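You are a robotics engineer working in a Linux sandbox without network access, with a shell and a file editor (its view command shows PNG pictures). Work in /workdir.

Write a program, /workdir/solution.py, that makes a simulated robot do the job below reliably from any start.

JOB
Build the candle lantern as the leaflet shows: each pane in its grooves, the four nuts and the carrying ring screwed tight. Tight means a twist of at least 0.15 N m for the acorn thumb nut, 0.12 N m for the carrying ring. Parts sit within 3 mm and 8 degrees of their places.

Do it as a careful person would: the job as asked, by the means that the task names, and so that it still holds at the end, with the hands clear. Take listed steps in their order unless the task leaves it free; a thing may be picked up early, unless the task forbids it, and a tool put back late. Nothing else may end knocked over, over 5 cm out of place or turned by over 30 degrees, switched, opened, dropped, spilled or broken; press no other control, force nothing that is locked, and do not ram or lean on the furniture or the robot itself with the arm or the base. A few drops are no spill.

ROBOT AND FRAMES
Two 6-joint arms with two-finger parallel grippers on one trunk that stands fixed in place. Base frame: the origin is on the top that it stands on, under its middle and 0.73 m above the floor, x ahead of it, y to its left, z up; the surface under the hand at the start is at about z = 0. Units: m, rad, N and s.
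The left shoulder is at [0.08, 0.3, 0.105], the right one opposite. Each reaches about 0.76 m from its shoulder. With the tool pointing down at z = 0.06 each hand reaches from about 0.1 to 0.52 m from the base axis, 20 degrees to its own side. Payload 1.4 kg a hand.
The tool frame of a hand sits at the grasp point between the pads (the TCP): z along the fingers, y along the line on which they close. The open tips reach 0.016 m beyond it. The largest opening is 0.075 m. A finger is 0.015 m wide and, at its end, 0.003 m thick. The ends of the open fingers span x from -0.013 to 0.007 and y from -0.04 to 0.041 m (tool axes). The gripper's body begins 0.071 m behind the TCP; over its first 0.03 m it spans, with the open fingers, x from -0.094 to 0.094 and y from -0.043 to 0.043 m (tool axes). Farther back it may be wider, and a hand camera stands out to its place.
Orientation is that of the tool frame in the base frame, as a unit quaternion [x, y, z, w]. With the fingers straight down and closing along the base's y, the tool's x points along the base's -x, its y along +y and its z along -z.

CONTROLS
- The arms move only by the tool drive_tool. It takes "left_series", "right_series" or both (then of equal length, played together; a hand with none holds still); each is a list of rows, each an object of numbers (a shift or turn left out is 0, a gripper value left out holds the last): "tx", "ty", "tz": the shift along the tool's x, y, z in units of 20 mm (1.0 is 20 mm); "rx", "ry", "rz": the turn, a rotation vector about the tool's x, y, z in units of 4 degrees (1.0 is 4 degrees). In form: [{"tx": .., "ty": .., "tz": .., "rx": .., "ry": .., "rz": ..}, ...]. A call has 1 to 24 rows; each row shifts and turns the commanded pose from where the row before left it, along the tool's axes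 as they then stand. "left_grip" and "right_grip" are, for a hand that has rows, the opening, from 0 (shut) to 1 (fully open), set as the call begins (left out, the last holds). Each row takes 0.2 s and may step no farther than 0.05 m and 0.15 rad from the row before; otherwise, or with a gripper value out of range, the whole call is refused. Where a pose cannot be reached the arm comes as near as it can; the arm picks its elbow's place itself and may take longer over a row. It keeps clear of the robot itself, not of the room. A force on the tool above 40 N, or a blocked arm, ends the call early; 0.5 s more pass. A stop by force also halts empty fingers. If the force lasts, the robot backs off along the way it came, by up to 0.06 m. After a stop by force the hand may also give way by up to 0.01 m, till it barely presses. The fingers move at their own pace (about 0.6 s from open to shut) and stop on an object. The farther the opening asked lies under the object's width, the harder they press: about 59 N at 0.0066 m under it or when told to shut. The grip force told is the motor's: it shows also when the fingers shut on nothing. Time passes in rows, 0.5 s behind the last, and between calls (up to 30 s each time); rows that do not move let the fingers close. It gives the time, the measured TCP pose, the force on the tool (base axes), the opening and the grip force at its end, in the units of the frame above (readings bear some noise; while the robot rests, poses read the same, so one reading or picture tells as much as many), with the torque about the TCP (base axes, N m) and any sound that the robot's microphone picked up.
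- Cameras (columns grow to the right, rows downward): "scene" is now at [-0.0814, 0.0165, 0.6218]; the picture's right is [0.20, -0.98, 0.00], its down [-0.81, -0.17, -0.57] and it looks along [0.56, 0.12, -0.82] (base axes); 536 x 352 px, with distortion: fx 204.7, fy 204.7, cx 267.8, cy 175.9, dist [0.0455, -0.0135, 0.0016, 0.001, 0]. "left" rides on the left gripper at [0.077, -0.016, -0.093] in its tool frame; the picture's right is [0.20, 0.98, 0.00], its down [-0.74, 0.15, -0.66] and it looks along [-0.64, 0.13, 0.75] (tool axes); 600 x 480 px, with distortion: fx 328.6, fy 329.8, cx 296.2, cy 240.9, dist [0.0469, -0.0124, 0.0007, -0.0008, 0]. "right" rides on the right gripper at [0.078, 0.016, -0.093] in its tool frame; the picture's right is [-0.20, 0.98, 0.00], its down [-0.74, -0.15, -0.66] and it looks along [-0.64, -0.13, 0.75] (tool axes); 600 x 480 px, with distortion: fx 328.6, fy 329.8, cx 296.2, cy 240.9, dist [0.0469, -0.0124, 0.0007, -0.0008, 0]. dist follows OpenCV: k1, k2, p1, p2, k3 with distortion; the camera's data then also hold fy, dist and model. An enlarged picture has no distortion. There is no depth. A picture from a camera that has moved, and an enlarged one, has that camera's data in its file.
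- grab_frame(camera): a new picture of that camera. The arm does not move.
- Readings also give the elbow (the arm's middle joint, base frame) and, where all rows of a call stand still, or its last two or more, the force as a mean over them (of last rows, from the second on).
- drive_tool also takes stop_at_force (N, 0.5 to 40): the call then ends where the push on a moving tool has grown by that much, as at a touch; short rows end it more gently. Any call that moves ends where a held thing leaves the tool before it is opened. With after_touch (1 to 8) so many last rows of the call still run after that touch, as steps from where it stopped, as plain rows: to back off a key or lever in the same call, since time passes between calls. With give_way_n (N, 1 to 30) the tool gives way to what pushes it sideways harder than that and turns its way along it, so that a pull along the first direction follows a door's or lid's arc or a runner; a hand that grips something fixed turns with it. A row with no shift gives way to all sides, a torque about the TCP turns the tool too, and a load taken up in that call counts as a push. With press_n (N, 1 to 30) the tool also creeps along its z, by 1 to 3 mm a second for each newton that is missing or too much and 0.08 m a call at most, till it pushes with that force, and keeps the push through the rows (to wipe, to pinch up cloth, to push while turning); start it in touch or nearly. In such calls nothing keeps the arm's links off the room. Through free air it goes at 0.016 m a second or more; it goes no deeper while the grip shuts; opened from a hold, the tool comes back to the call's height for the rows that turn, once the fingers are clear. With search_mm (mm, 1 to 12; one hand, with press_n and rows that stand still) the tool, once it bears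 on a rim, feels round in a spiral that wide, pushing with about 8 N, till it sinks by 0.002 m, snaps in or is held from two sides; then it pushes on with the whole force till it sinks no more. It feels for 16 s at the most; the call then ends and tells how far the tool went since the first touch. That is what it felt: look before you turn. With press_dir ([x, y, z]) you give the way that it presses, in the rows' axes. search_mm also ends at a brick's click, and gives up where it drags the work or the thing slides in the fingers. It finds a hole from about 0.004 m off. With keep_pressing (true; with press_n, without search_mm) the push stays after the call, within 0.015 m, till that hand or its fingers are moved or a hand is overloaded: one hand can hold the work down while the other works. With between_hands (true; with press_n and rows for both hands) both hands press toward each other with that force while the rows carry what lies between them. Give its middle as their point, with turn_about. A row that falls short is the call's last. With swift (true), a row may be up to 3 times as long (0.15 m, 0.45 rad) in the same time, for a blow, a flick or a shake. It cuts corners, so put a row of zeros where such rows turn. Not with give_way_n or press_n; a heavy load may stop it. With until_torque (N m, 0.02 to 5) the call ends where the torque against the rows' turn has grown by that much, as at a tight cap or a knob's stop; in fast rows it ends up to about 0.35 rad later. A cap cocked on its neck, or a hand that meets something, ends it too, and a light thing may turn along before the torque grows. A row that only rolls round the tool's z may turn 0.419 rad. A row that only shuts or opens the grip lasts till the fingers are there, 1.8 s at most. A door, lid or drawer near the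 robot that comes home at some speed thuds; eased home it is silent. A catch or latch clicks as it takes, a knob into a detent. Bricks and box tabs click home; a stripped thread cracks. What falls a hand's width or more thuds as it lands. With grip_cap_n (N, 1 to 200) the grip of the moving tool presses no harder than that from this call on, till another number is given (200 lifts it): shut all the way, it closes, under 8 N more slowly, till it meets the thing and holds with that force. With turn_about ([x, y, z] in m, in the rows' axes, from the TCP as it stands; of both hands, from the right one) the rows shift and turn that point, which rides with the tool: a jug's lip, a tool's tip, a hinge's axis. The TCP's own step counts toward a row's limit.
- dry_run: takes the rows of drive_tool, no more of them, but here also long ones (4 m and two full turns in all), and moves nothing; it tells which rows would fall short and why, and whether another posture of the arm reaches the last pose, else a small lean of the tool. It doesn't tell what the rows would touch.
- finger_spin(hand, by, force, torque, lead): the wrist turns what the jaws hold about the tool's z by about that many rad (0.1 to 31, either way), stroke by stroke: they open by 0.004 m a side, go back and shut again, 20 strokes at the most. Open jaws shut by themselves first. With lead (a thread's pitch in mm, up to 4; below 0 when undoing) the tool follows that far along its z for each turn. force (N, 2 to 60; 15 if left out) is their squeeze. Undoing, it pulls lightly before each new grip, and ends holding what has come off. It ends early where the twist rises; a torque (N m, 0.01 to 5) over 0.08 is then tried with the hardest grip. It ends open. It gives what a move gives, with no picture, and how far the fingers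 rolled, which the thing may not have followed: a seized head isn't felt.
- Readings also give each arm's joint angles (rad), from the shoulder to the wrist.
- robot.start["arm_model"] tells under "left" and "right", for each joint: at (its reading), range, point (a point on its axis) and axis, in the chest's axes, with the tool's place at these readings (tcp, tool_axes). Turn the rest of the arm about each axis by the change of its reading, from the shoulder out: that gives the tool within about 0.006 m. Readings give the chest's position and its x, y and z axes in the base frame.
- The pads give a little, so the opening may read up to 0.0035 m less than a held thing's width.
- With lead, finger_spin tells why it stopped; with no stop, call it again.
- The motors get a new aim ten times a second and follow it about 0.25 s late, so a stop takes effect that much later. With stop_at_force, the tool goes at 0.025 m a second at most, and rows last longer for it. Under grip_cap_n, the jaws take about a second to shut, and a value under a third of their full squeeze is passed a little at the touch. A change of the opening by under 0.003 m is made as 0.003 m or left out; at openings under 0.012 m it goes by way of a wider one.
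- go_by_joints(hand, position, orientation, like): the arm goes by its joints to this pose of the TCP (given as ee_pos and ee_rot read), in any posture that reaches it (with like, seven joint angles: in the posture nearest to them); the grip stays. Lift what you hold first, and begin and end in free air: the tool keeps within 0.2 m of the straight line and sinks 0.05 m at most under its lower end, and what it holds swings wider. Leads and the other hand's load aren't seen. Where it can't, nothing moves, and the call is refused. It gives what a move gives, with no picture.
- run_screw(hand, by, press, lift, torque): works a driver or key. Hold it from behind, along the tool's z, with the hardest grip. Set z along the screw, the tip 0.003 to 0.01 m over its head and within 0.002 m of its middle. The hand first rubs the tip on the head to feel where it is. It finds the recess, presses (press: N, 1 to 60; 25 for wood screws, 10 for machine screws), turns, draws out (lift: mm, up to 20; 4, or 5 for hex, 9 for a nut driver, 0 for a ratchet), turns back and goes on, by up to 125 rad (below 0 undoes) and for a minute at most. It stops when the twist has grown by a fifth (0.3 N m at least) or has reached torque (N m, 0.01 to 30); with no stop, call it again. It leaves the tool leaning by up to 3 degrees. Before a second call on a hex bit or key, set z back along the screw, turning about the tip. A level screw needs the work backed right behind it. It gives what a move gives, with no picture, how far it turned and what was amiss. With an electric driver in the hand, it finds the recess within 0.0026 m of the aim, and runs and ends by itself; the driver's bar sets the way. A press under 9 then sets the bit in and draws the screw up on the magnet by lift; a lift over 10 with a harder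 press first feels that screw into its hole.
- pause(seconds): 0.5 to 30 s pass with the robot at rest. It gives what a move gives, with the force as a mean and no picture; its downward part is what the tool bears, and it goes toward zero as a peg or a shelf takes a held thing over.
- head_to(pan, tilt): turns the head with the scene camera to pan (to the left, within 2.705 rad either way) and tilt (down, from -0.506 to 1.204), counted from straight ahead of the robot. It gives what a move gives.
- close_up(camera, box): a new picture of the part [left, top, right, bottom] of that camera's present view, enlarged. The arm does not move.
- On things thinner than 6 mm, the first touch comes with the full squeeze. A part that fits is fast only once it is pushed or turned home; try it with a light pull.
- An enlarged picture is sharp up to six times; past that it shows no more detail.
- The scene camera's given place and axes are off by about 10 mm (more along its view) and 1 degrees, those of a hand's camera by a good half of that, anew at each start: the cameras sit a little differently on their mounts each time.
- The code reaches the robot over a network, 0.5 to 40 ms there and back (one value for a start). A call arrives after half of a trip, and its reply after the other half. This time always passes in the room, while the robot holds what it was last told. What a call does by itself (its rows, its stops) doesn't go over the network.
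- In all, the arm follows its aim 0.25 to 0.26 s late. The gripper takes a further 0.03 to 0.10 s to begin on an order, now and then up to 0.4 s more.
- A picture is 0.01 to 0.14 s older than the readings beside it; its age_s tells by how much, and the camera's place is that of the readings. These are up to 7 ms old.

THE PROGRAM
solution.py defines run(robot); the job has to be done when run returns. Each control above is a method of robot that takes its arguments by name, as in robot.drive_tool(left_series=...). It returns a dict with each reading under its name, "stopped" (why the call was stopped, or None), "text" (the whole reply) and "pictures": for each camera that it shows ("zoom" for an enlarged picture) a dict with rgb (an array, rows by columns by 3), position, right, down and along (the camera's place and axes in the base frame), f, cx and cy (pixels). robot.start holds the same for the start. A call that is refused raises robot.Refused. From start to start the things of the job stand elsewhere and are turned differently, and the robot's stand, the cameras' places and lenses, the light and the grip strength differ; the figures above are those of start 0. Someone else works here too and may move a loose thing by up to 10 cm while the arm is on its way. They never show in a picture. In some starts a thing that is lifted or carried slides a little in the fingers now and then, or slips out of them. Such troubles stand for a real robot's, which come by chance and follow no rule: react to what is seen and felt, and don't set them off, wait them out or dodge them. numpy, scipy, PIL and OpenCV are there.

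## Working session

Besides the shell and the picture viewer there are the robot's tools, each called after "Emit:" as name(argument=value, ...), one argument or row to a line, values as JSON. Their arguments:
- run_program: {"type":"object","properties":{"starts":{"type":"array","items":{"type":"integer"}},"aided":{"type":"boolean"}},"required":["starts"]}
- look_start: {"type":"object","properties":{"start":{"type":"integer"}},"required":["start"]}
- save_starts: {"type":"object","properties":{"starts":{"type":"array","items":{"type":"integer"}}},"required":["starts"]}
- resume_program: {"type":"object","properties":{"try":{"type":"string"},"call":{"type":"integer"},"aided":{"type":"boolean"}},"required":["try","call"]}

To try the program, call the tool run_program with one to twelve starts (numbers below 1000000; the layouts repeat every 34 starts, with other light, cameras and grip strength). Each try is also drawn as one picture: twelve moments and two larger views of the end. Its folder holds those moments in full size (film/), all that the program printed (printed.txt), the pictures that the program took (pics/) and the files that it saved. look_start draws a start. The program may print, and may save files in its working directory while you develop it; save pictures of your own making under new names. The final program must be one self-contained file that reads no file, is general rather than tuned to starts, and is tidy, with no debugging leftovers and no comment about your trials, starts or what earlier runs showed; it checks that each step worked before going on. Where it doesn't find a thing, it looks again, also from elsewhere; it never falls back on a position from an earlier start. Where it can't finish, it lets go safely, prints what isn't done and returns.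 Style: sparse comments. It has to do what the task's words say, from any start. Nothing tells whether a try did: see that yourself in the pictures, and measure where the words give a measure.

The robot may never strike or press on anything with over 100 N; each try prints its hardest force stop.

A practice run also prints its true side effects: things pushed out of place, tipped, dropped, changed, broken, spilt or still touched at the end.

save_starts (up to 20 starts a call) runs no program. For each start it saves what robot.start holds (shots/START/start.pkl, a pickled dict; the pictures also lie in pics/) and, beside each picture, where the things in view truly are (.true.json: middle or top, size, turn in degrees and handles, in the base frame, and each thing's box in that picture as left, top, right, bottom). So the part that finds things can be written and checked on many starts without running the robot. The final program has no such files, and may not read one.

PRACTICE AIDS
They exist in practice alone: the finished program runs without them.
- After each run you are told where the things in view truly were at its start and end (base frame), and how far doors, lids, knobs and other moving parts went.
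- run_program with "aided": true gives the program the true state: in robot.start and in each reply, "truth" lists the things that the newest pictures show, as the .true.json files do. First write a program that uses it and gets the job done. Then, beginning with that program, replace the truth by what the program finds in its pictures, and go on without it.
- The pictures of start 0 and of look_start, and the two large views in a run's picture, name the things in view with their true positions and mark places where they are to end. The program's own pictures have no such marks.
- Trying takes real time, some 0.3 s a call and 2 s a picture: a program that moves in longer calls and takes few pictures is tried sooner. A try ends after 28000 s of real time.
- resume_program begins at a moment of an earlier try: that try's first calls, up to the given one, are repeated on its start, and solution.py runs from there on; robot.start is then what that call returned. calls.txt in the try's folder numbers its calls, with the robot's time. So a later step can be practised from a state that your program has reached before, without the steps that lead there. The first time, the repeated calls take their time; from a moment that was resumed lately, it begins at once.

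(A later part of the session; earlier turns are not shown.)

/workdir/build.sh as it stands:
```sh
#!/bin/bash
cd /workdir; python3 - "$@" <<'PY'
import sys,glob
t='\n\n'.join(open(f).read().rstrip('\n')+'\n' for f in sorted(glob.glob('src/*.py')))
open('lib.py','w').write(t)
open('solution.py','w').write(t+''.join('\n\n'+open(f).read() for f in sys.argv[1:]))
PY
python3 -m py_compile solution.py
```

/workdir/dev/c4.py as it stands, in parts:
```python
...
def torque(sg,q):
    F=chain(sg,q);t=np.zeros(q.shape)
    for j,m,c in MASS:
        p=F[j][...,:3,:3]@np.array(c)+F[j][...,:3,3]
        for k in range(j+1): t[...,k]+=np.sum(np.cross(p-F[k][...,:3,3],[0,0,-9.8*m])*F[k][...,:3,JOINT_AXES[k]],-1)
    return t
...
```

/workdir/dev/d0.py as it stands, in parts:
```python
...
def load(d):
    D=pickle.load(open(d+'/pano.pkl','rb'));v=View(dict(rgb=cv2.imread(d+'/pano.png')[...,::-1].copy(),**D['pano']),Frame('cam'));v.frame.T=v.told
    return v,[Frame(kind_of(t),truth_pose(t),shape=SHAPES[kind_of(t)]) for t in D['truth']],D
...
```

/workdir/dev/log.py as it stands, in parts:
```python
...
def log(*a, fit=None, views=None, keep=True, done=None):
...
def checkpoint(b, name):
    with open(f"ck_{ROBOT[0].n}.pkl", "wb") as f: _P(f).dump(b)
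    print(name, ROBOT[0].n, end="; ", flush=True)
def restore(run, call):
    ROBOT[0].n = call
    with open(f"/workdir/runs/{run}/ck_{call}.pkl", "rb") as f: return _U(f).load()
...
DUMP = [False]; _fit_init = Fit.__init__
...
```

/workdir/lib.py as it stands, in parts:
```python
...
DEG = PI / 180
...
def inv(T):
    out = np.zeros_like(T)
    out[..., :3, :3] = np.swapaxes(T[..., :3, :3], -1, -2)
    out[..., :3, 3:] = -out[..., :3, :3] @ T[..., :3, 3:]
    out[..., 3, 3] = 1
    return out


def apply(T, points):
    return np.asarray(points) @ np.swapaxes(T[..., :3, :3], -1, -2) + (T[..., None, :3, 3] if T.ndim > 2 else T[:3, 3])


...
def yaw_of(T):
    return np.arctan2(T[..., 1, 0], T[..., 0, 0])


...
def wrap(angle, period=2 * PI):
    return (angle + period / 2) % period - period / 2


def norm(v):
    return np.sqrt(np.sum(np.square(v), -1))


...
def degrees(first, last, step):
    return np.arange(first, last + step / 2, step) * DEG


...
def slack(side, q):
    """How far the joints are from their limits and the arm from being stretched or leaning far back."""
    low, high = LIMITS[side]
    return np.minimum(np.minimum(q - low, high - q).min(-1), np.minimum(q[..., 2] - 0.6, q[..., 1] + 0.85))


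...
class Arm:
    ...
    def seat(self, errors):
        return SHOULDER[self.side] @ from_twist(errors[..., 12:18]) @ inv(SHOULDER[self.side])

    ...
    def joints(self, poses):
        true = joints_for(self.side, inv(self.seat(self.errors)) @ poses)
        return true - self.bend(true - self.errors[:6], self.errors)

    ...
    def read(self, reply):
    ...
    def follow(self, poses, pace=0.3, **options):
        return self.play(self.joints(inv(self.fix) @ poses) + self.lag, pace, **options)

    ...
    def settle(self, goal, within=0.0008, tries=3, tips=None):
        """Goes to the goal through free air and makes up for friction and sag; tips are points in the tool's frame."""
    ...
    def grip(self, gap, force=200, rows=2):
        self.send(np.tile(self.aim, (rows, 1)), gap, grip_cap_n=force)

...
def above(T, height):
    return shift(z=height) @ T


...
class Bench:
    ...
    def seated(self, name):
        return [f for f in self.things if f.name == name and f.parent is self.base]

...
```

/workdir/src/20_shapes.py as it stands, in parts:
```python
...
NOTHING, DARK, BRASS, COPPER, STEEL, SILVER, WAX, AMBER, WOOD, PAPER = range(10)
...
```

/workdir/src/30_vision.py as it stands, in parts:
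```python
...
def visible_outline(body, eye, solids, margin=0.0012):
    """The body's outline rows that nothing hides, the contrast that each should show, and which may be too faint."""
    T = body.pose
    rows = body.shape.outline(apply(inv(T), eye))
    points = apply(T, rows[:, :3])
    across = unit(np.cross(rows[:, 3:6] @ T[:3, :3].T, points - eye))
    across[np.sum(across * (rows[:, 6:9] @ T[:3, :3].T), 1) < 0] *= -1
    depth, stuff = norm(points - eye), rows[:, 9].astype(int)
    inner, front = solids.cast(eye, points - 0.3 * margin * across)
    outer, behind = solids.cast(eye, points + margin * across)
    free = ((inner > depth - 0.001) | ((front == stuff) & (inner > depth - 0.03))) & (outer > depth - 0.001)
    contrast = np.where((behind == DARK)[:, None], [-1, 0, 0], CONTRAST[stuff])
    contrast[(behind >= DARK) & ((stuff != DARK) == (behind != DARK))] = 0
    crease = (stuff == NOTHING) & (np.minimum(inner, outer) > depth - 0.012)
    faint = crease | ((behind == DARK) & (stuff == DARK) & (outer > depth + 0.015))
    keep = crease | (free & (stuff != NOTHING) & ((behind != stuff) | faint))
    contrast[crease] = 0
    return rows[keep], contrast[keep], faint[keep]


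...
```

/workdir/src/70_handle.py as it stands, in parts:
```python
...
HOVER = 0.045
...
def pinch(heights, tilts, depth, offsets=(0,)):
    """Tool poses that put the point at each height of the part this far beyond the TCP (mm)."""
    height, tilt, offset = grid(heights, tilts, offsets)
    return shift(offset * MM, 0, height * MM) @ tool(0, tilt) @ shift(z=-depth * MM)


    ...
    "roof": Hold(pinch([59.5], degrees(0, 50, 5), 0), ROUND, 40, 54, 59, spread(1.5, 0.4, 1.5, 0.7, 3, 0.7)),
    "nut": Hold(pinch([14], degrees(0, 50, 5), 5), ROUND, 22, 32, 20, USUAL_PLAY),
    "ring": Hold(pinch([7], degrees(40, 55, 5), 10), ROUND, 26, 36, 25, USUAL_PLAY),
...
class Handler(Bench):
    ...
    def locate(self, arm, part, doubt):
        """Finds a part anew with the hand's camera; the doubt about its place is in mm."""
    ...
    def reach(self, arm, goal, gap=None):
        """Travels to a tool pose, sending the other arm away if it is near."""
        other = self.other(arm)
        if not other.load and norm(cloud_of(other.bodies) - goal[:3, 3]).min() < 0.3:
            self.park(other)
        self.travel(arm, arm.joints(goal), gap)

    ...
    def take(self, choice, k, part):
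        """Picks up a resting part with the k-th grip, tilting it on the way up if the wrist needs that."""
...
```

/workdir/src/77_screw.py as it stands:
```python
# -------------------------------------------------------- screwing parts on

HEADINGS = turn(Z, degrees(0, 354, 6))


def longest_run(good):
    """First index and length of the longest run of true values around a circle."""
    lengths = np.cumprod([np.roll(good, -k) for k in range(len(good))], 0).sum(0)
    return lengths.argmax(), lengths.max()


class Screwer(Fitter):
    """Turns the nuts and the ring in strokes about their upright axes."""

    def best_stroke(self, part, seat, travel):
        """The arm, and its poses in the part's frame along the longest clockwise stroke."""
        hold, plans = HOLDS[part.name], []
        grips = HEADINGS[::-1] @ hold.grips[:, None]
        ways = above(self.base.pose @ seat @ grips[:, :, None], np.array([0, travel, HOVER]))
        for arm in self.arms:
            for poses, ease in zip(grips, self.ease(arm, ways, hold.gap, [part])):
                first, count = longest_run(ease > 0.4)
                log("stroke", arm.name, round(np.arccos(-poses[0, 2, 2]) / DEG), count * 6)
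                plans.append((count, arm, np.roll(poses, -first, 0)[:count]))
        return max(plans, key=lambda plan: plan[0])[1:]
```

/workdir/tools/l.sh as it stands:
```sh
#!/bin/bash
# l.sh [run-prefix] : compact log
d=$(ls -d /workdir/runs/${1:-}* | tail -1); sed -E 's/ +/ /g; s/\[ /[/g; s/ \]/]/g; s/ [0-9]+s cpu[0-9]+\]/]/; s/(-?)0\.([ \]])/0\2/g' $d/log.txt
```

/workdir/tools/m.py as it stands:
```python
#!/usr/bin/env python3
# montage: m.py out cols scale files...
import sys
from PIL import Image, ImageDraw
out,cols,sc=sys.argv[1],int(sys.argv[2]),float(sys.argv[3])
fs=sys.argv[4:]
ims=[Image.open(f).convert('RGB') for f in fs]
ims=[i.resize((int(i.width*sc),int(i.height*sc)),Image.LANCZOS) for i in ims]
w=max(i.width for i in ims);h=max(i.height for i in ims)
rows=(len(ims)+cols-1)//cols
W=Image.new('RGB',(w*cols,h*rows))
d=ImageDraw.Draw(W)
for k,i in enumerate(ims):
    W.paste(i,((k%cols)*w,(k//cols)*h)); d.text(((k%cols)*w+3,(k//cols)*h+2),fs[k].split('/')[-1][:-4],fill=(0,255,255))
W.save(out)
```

```bash
cd /workdir && tools/l.sh | cut -c1-200 | awk '/stroke/{printf "%s %s:%s, ", substr($4,1,1),$5,$6; next}1'
```

```text
[1 c681] plan nut 0.291 right [0.19, 0.46, 0.62, 0.54]
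[2 c685] locate nut 0.788 [0.27 0.36 -0. 0. 0. 4.48] [0.03 -0.25 -0.2 0.27 -0.05 0.07]
[5 c688] locate nut 0.723 [0.04 -0.44 -0. -0.03 0. -4.12] [-0.49 0.29 -0.6 -0.27 -0.04 0.15]
[11 c694] at grip [2.93 -1.22 -0.99 0.43 0.74 -0.11]
[12 c695] gripped nut 21.3 16.4
[14 c699] inspect nut [0.8, 0.0, 0.84, 0.87] 0.528 [0.39 0.09 -1.03 0.59 -2.19 -0.53] [0.81 -2.54 -0.3 -0.2 -0.76 0.48] [0.95 0.58 -0.02 0.02 0.09 0.18]
[15 c702] inspect nut [0.8, 0.0, 0.84, 0.77, 0.86, 0.73] 0.164 [0.35 0.02 -1.25 0.43 -0.82 -0.35] [0.24 -2.87 -0.58 -0.13 -0.05 0.22] [1.56 0.23 -0.02 0.04 0.17 0.35]
[16 c702] miss [-4.63 -2.9 0.35 -0.42 -0.57 -0.53] [-2.7 -2.8 -3.1]
[20 c708] inspect nut [0.86, 0.0, 0.8, 0.82, 0.88, 0.76] 0.156 [0.12 -0.08 -0.08 -0.08 0.79 0.1] [0.06 -0.08 0.6 -0.05 -0.26 0.01] [-0.17 -0.25 -0.05 -0.09 0.1 0.12]
[21 c708] miss [-0.4 0.13 -2.28 0.34 0.44 0.04] [4.2 2.5 1.6]
[22 c709] miss [-0.22 0.66 -1.65 -0.11 0.19 0.07] [4.6 2.2 1.5]
[23 c710] truth 11 {'centre': [0.326, 0.043, 0.17], 'yaw': 75.0, 'tilt': 1}
[24 c711] miss [-0.19 0.04 -1.96 -0.18 0.33 0.04] [1.9 1.2 -1.5]
[25 c712] truth 8 {'centre': [0.326, 0.043, 0.167], 'yaw': 75.0, 'tilt': 0}
[26 c713] miss [0.1 0.24 0.45 -0.3 0.13 -0.17] [4.5 2.2 4.9]
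[27 c714] truth 5 {'centre': [0.326, 0.043, 0.167], 'yaw': 75.0, 'tilt': 0}
[28 c715] miss [-0.02 -0.16 2.02 -0.37 0.06 -0.2] [-1. 0.6 3.1]
[29 c716] truth 3 {'centre': [0.326, 0.043, 0.167], 'yaw': 75.0, 'tilt': 0}
[30 c719] inspect nut [0.86, 0.0, 0.85, 0.82, 0.88, 0.78] 0.275 [0.11 -0.04 0.39 -0.27 -1.01 0.24] [0.17 -0.18 -0.92 -0.16 -0.1 0.18] [-0.11 0.09 -0.04 -0.06 0.04 -0.09]
[31 c719] miss [-0.22 -0.41 5.39 0.27 -1.1 -0.16] [-1. 0.6 3.1]
[32 c722] turned [-0.7 -3.8 -1.5] [-0.01 0. 0.03] {'centre': [0.326, 0.043, 0.166], 'yaw': -14.0, 'tilt': 0}
[33 c722] miss [0.83 -1.5 5.51 -0.12 -0.64 0.22] [-0.7 -3.8 -1.5]
[34 c725] free {'centre': [0.326, 0.043, 0.166], 'yaw': -14.0, 'tilt': 0}
[35 c728] sits nut 0.915 [-0.36 -0.88 5.08 -0.64 -0.33 -89.98]
l 0:0, l 5:0, l 10:0, l 15:0, l 20:54, l 25:96, l 30:108, l 35:84, l 40:78, l 45:84, l 50:84, r 0:0, r 5:0, r 10:0, r 15:0, r 20:0, r 25:72, r 30:102, r 35:78, r 40:54, r 45:18, r 50:18, 
```

```bash
cd /workdir && tail -2 runs/036_start10/calls.txt; ls -l --time-style=full-iso runs/033_start10/ck_* runs/036_start10/ck_* runs/036_start10/L0002* runs/035_start10/dry.pkl | awk '{print $7, $9}' | sort | cut -c1-8,19-; cd runs/036_start10; python3 ../../tools/m.py /tmp/a.jpg 1 0.75 L0030*.jpg L0035*.jpg
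```

```text
727 947.8 s grab_frame
728 947.8 s close_up
03:55:48 runs/033_start10/ck_59.pkl
03:56:33 runs/033_start10/ck_85.pkl
03:57:11 runs/033_start10/ck_114.pkl
04:00:22 runs/033_start10/ck_234.pkl
04:02:37 runs/033_start10/ck_290.pkl
04:04:21 runs/033_start10/ck_346.pkl
04:07:06 runs/033_start10/ck_410.pkl
04:08:14 runs/033_start10/ck_445.pkl
04:09:59 runs/033_start10/ck_502.pkl
04:12:48 runs/033_start10/ck_564.pkl
04:15:45 runs/033_start10/ck_643.pkl
04:16:58 runs/033_start10/ck_681.pkl
04:24:20 runs/035_start10/dry.pkl
04:48:22 runs/036_start10/L0002_locate.jpg
04:49:12 runs/036_start10/ck_708.pkl
04:50:02 runs/036_start10/ck_728.pkl
```

View /tmp/a.jpg

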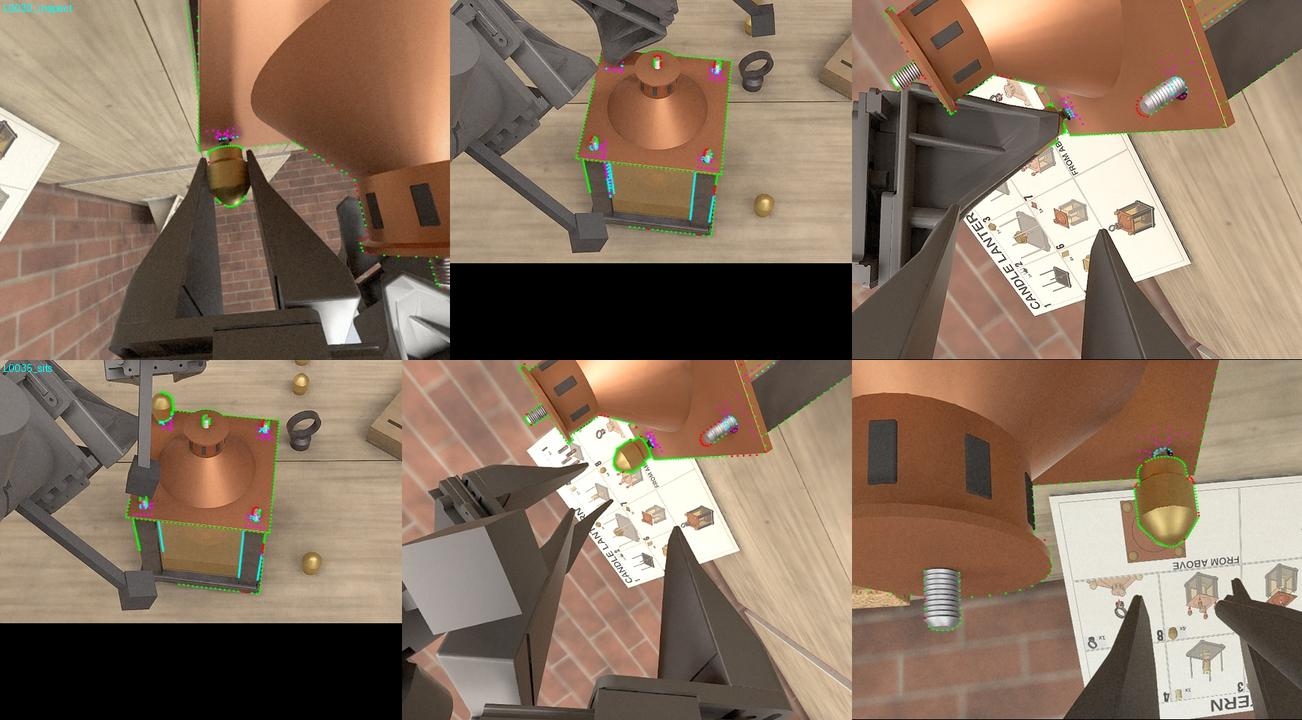

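```bash
cd /workdir && python3 - <<'EOF'
p='src/30_vision.py'; s=open(p).read()
s=s.replace("crease = (stuff == NOTHING) & (np.minimum(inner, outer) > depth - 0.012)","crease = (stuff == NOTHING) & (np.minimum(inner, outer) > depth - 0.012) & (front <= DARK) & (behind <= DARK)")
open(p,'w').write(s)
p='src/70_handle.py'; s=open(p).read()
s=s.replace('pinch([14], degrees(0, 50, 5), 5)','pinch([15], degrees(0, 50, 5), 7)')
open(p,'w').write(s)
p='src/77_screw.py'; s=open(p).read()
s=s.replace("np.array([0, travel, HOVER])","np.array([0, travel])")
open(p,'w').write(s)
EOF
cat > dev/r5.py <<'EOF'
def nut_truth(robot, b, seat):
    b.head.take(); p = (b.base.pose @ seat)[:2, 3]
    return [(t["centre"], t["yaw"]) for t in robot.truth if ("nut" in t["name"] and norm(np.array(t["centre"][:2]) - p) < 0.03) or "base" in t["name"]]
@guarded
def run(robot):
    DUMP[0] = False
    b = restore("036_start10", 728); seat = pickle.load(open("/workdir/runs/036_start10/seat.pkl", "rb"))
    part = b.seated("nut")[0]; height = 0.0055
    part.T = above(seat, height)
    arm, stroke = b.best_stroke(part, seat, 0.006)
    ways = arm.joints(above(part.pose @ stroke, 0.03)); k = slack(arm.side, ways).argmax()
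    b.reach(arm, above(part.pose @ stroke[k], 0.03), 0.032)
    b.locate(arm, part, 3); arm.settle(above(part.pose @ stroke[k], 0.025), 0.001); b.locate(arm, part, 1)
    arm.settle(part.pose @ stroke[k], 0.001)
    arm.follow(part.pose @ stroke[k::-1], 0.8)
    last, still = None, 0
    for n in range(30):
        force = (15, 15, 15, 25, 40, 59)[still]
        arm.grip(0, force)
        t0, g = arm.torque, (arm.gap * 1000, arm.squeeze)
        stopped = arm.follow(part.pose @ stroke, 1.0 if still < 2 else 0.3, until_torque=(0.1, 0.1, 0.3, 0.3, 0.4, 0.6)[still])
        done = wrap(yaw_of(inv(part.pose) @ arm.hand.pose @ inv(stroke[0])))
        truth = nut_truth(robot, b, seat)
        log("s", n, force, np.array(g), round(done / DEG), t0[2], arm.torque[2], arm.force, (apply(inv(part.pose) @ arm.hand.pose, apply(inv(stroke[0]), [0, 0, 0.013])) * 1000), stopped and stopped[:90], truth)
        if last is not None and abs(wrap((truth[-1][1] - last) * DEG)) < 0.5 or still: still += 1
        last = truth[-1][1]
        arm.grip(0.032)
        if still == 2: checkpoint(b, "down")
        if still == 6: break
        part.T = above(seat, np.clip(truth[-1][0][2] - 0.1605, 0, 0.006))
        k = min(len(stroke) - 1, max(0, int(-done / 6 / DEG)))
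        arm.follow(part.pose @ stroke[k::-1], 1.0)
EOF
./build.sh dev/log.py dev/r5.py
```

```text
(no output)
```

Emit:
resume_program(
  try="036_start10",
  call=728,
  aided=true,
)

```text
start 10: the program ran to its end; ended at 1288 s after 125 calls; force stops 0; side effects: none; picture: runs/037_start10/film.png
truly, at the start (base frame, m): lantern base middle [0.268, -0.002, 0.079], turned -8.0 degrees; candle socket middle [0.192, 0.197, 0.018], turned -44.0 degrees; wax candle middle [0.294, -0.186, 0.032], turned -51.0 degrees; grooved corner post middle [0.424, 0.173, 0.01], turned -105.0 degrees; amber pane middle [0.39, -0.264, 0.067], turned -129.0 degrees; grooved corner post middle [0.338, 0.228, 0.01], turned -93.0 degrees; amber pane middle [0.427, -0.294, 0.067], turned -129.0 degrees; grooved corner post middle [0.277, 0.311, 0.01], turned -91.0 degrees; amber pane middle [0.455, -0.317, 0.067], turned -129.0 degrees; grooved corner post middle [0.231, 0.391, 0.01], turned -121.0 degrees; amber pane middle [0.488, -0.343, 0.067], turned -129.0 degrees; lantern roof middle [0.442, 0.009, 0.037], turned -169.0 degrees; acorn thumb nut middle [0.501, -0.128, 0.015], turned -146.0 degrees; acorn thumb nut middle [0.23, -0.118, 0.015], turned -79.0 degrees; acorn thumb nut middle [0.555, -0.136, 0.015], turned 123.0 degrees; acorn thumb nut middle [0.351, -0.111, 0.015], turned 69.0 degrees
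truly, at the end (base frame, m): lantern base middle [0.268, -0.001, 0.079], turned -8.0 degrees; grooved corner post middle [0.326, 0.044, 0.081], turned -98.0 degrees; amber pane middle [0.216, 0.006, 0.08], turned -97.0 degrees; grooved corner post middle [0.223, 0.058, 0.081], turned -8.0 degrees; grooved corner post middle [0.209, -0.046, 0.081], turned -9.0 degrees; lantern roof middle [0.267, 0.0, 0.18], turned 172.0 degrees; acorn thumb nut middle [0.501, -0.128, 0.015], turned -146.0 degrees; acorn thumb nut middle [0.23, -0.118, 0.015], turned -79.0 degrees; acorn thumb nut middle [0.555, -0.136, 0.015], turned 123.0 degrees; acorn thumb nut middle [0.326, 0.044, 0.16], turned 34.0 degrees; carrying ring middle [0.41, -0.121, 0.029], turned 103.0 degrees; lantern leaflet middle [0.684, 0.114, 0.133], turned -96.0 degrees; pane rack middle [0.441, -0.305, 0.015], turned -129.0 degrees
down 825;
```

```bash
cd /workdir && tools/l.sh | cut -c1-260 | awk '/stroke/{printf "%s %s:%s, ", substr($4,1,1),$5,$6; next}1'
```

```text
l 0:0, l 5:0, l 10:0, l 15:90, l 20:120, l 25:132, l 30:138, l 35:96, l 40:96, l 45:90, l 50:90, r 0:0, r 5:0, r 10:0, r 15:12, r 20:96, r 25:120, r 30:126, r 35:126, r 40:54, r 45:24, r 50:24, [23 c732] locate nut 0.783 [-0.1 0.81 0.01 0. -0. -4.79] [1.23 0.39 2.8 -0.08 -0.1 -0.12]
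[25 c734] locate nut 0.708 [0.02 0.6 0.01 -0.01 -0.02 -0.27] [-0.07 0.28 0.42 0.05 -0.03 -0.03]
[27 c739] s 0 15 [21.3 15.8] -132 -0.01 0.04 [-5.1 1.5 -4.2] [-0.09 -0.55 11.48] None [([0.268, -0.001, 0.079], -8.0), ([0.326, 0.043, 0.166], -146.0)]
[28 c744] s 1 15 [21.3 13.6] -132 0.01 0.05 [-1.3 -0.5 0.1] [-1.32 1.21 11.92] None [([0.268, -0.001, 0.079], -8.0), ([0.326, 0.043, 0.166], 83.0)]
[29 c749] s 2 15 [21.3 14.2] -133 0.02 0.06 [-6.7 0.6 -4.2] [-1.55 1.04 11.85] None [([0.268, -0.001, 0.079], -8.0), ([0.326, 0.043, 0.165], -50.0)]
[30 c754] s 3 15 [21.3 15.] -132 0.01 0.06 [-7. 0. -5.1] [-1.05 0.78 11.7] None [([0.268, -0.001, 0.079], -8.0), ([0.326, 0.043, 0.165], 177.0)]
[31 c759] s 4 15 [21.3 14.8] -132 0.06 0.02 [-7.5 3.5 -1.6] [-1.04 1. 11.89] None [([0.268, -0.001, 0.079], -8.0), ([0.326, 0.043, 0.164], 44.0)]
[32 c764] s 5 15 [21.3 15.4] -132 -0.04 0.04 [-5.2 -0.5 -5.8] [-1.71 1.46 12.29] None [([0.268, -0.001, 0.079], -8.0), ([0.326, 0.043, 0.164], -88.0)]
[33 c769] s 6 15 [21.7 13.7] -132 -0.01 0.04 [-6.1 0.5 -6.9] [-1.55 1.06 11.98] None [([0.268, -0.001, 0.079], -8.0), ([0.326, 0.043, 0.164], 139.0)]
[34 c774] s 7 15 [21.7 10.3] -132 0.02 -0.01 [-6. 2.3 -7.5] [-0.77 0.94 11.39] None [([0.268, -0.001, 0.079], -8.0), ([0.326, 0.043, 0.163], 9.0)]
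[35 c779] s 8 15 [21.7 9.2] -132 -0.01 0.01 [-4.6 0.4 0.1] [-1.05 0.94 11.81] None [([0.268, -0.001, 0.079], -8.0), ([0.326, 0.043, 0.163], -120.0)]
[36 c784] s 9 15 [21.3 15.2] -132 -0.01 0.06 [-6.9 1.3 0.] [-1.06 0.97 11.99] None [([0.268, -0.001, 0.079], -8.0), ([0.326, 0.043, 0.163], 108.0)]
[37 c789] s 10 15 [21.3 14.5] -132 0.01 0.04 [4.8 -3. 3.6] [-1.04 1.01 12.12] None [([0.268, -0.001, 0.079], -8.0), ([0.326, 0.043, 0.162], -25.0)]
[38 c794] s 11 15 [21.3 13.1] -132 -0.01 0.1 [-8.9 2.9 -0.4] [-1.76 1.21 12.01] None [([0.268, -0.001, 0.079], -8.0), ([0.326, 0.043, 0.162], -158.0)]
[39 c799] s 12 15 [21.3 13.3] -132 0.02 0.03 [-5. 1.2 -3.2] [-1.32 1.16 12.1] None [([0.268, -0.001, 0.079], -8.0), ([0.326, 0.043, 0.161], 71.0)]
[40 c804] s 13 15 [21.3 13.7] -132 -0.02 0.05 [-5.9 -0.4 -3.4] [-1.13 1.08 12.43] None [([0.268, -0.001, 0.079], -8.0), ([0.326, 0.043, 0.161], -61.0)]
[41 c809] s 14 15 [21.3 14.5] -132 0.0 0.03 [-4.5 1.1 -5.] [-1.26 0.97 11.94] None [([0.268, -0.001, 0.079], -8.0), ([0.326, 0.043, 0.161], 169.0)]
 !! 813 drive_tool stopped in row 15 (left hand): the torque grew by the amount asked; the commanded pose is now the measured one []
[42 c814] s 15 15 [21.3 15.] -101 -0.04 -0.05 [2.1 -0.7 2.8] [-1.65 0.93 11.7] stopped in row 15 (left hand): the torque grew by the amount asked; the commanded pose is [([0.268, -0.001, 0.079], -8.0), ([0.326, 0.043, 0.161], 69.0)]
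 !! 818 drive_tool stopped in row 3 (left hand): the torque grew by the amount asked; the commanded pose is now the measured one []
[43 c819] s 16 15 [21.3 14.8] -1 -0.02 -0.14 [-3.1 6.1 -0.3] [0.26 -1.21 13.03] stopped in row 3 (left hand): the torque grew by the amount asked; the commanded pose is n [([0.268, -0.001, 0.079], -8.0), ([0.326, 0.043, 0.16], 67.0)]
 !! 823 drive_tool stopped in row 3 (left hand): the torque grew by the amount asked; the commanded pose is now the measured one []
[44 c824] s 17 15 [21.3 14.3] -1 -0.01 -0.1 [-2.1 4.4 -0.9] [0.33 -1.57 13.93] stopped in row 3 (left hand): the torque grew by the amount asked; the commanded pose is n [([0.268, -0.001, 0.079], -8.0), ([0.326, 0.043, 0.16], 63.0)]
[45 c831] s 18 15 [21.3 14.2] -132 0.03 0.05 [-4.1 1.2 -3.] [1.12 0.11 12.71] None [([0.268, -0.001, 0.079], -8.0), ([0.326, 0.044, 0.16], 58.0)]
[46 c838] s 19 25 [21. 25.8] -130 0.06 0.27 [-6.1 2.3 -4.7] [1.3 0.55 12.62] None [([0.268, -0.001, 0.079], -8.0), ([0.326, 0.044, 0.16], 46.0)]
[47 c845] s 20 40 [21. 36.6] -130 -0.03 0.27 [-0.2 -1. -1.1] [0.79 0.82 13.12] None [([0.268, -0.001, 0.079], -8.0), ([0.326, 0.044, 0.16], 42.0)]
[48 c852] s 21 59 [21. 53.1] -130 -0.01 0.53 [-6.7 0.5 0.2] [-1.44 1.15 13.] None [([0.268, -0.001, 0.079], -8.0), ([0.326, 0.044, 0.16], 34.0)]
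```

```bash
cd /workdir && wc -l src/*.py dev/*.py && cat build.sh && ls runs | tail -20
```

```text
   144 src/10_geom.py
   246 src/20_shapes.py
   299 src/30_vision.py
    38 src/35_kin.py
   278 src/40_arm.py
   165 src/50_detect.py
   229 src/60_bench.py
   261 src/70_handle.py
   181 src/75_fit.py
    25 src/77_screw.py
   100 src/80_job.py
     4 dev/b1.py
    23 dev/b2.py
    23 dev/b3.py
    31 dev/c1.py
    33 dev/c2.py
    33 dev/c3.py
    18 dev/c4.py
     7 dev/c5.py
    35 dev/c6.py
    26 dev/d0.py
    21 dev/d1.py
    13 dev/d2.py
     8 dev/d3.py
    36 dev/e1.py
    17 dev/e2.py
    17 dev/e3.py
    10 dev/f1.py
    56 dev/f2.py
    11 dev/h1.py
     9 dev/h2.py
    12 dev/h3.py
    74 dev/log.py
    23 dev/p1.py
    39 dev/p2.py
    10 dev/p3.py
    19 dev/p4.py
    17 dev/p5.py
    18 dev/r1.py
     6 dev/r2.py
     7 dev/r3.py
     8 dev/r4.py
    32 dev/r5.py
    25 dev/t1.py
    18 dev/t2.py
    51 dev/util.py
    13 dev/v1.py
    14 dev/v2.py
    13 dev/v3.py
  2796 total
#!/bin/bash
cd /workdir; python3 - "$@" <<'PY'
import sys,glob
t='\n\n'.join(open(f).read().rstrip('\n')+'\n' for f in sorted(glob.glob('src/*.py')))
open('lib.py','w').write(t)
open('solution.py','w').write(t+''.join('\n\n'+open(f).read() for f in sys.argv[1:]))
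PY
python3 -m py_compile solution.py
020_start10
021_start10
022_start10
023_start10
024_start10
025_start10
026_start10
027_start10
028_start10
029_start10
030_start10
031_start10
032_start1
032_start8
033_start1
033_start10
034_start10
035_start10
036_start10
037_start10
```

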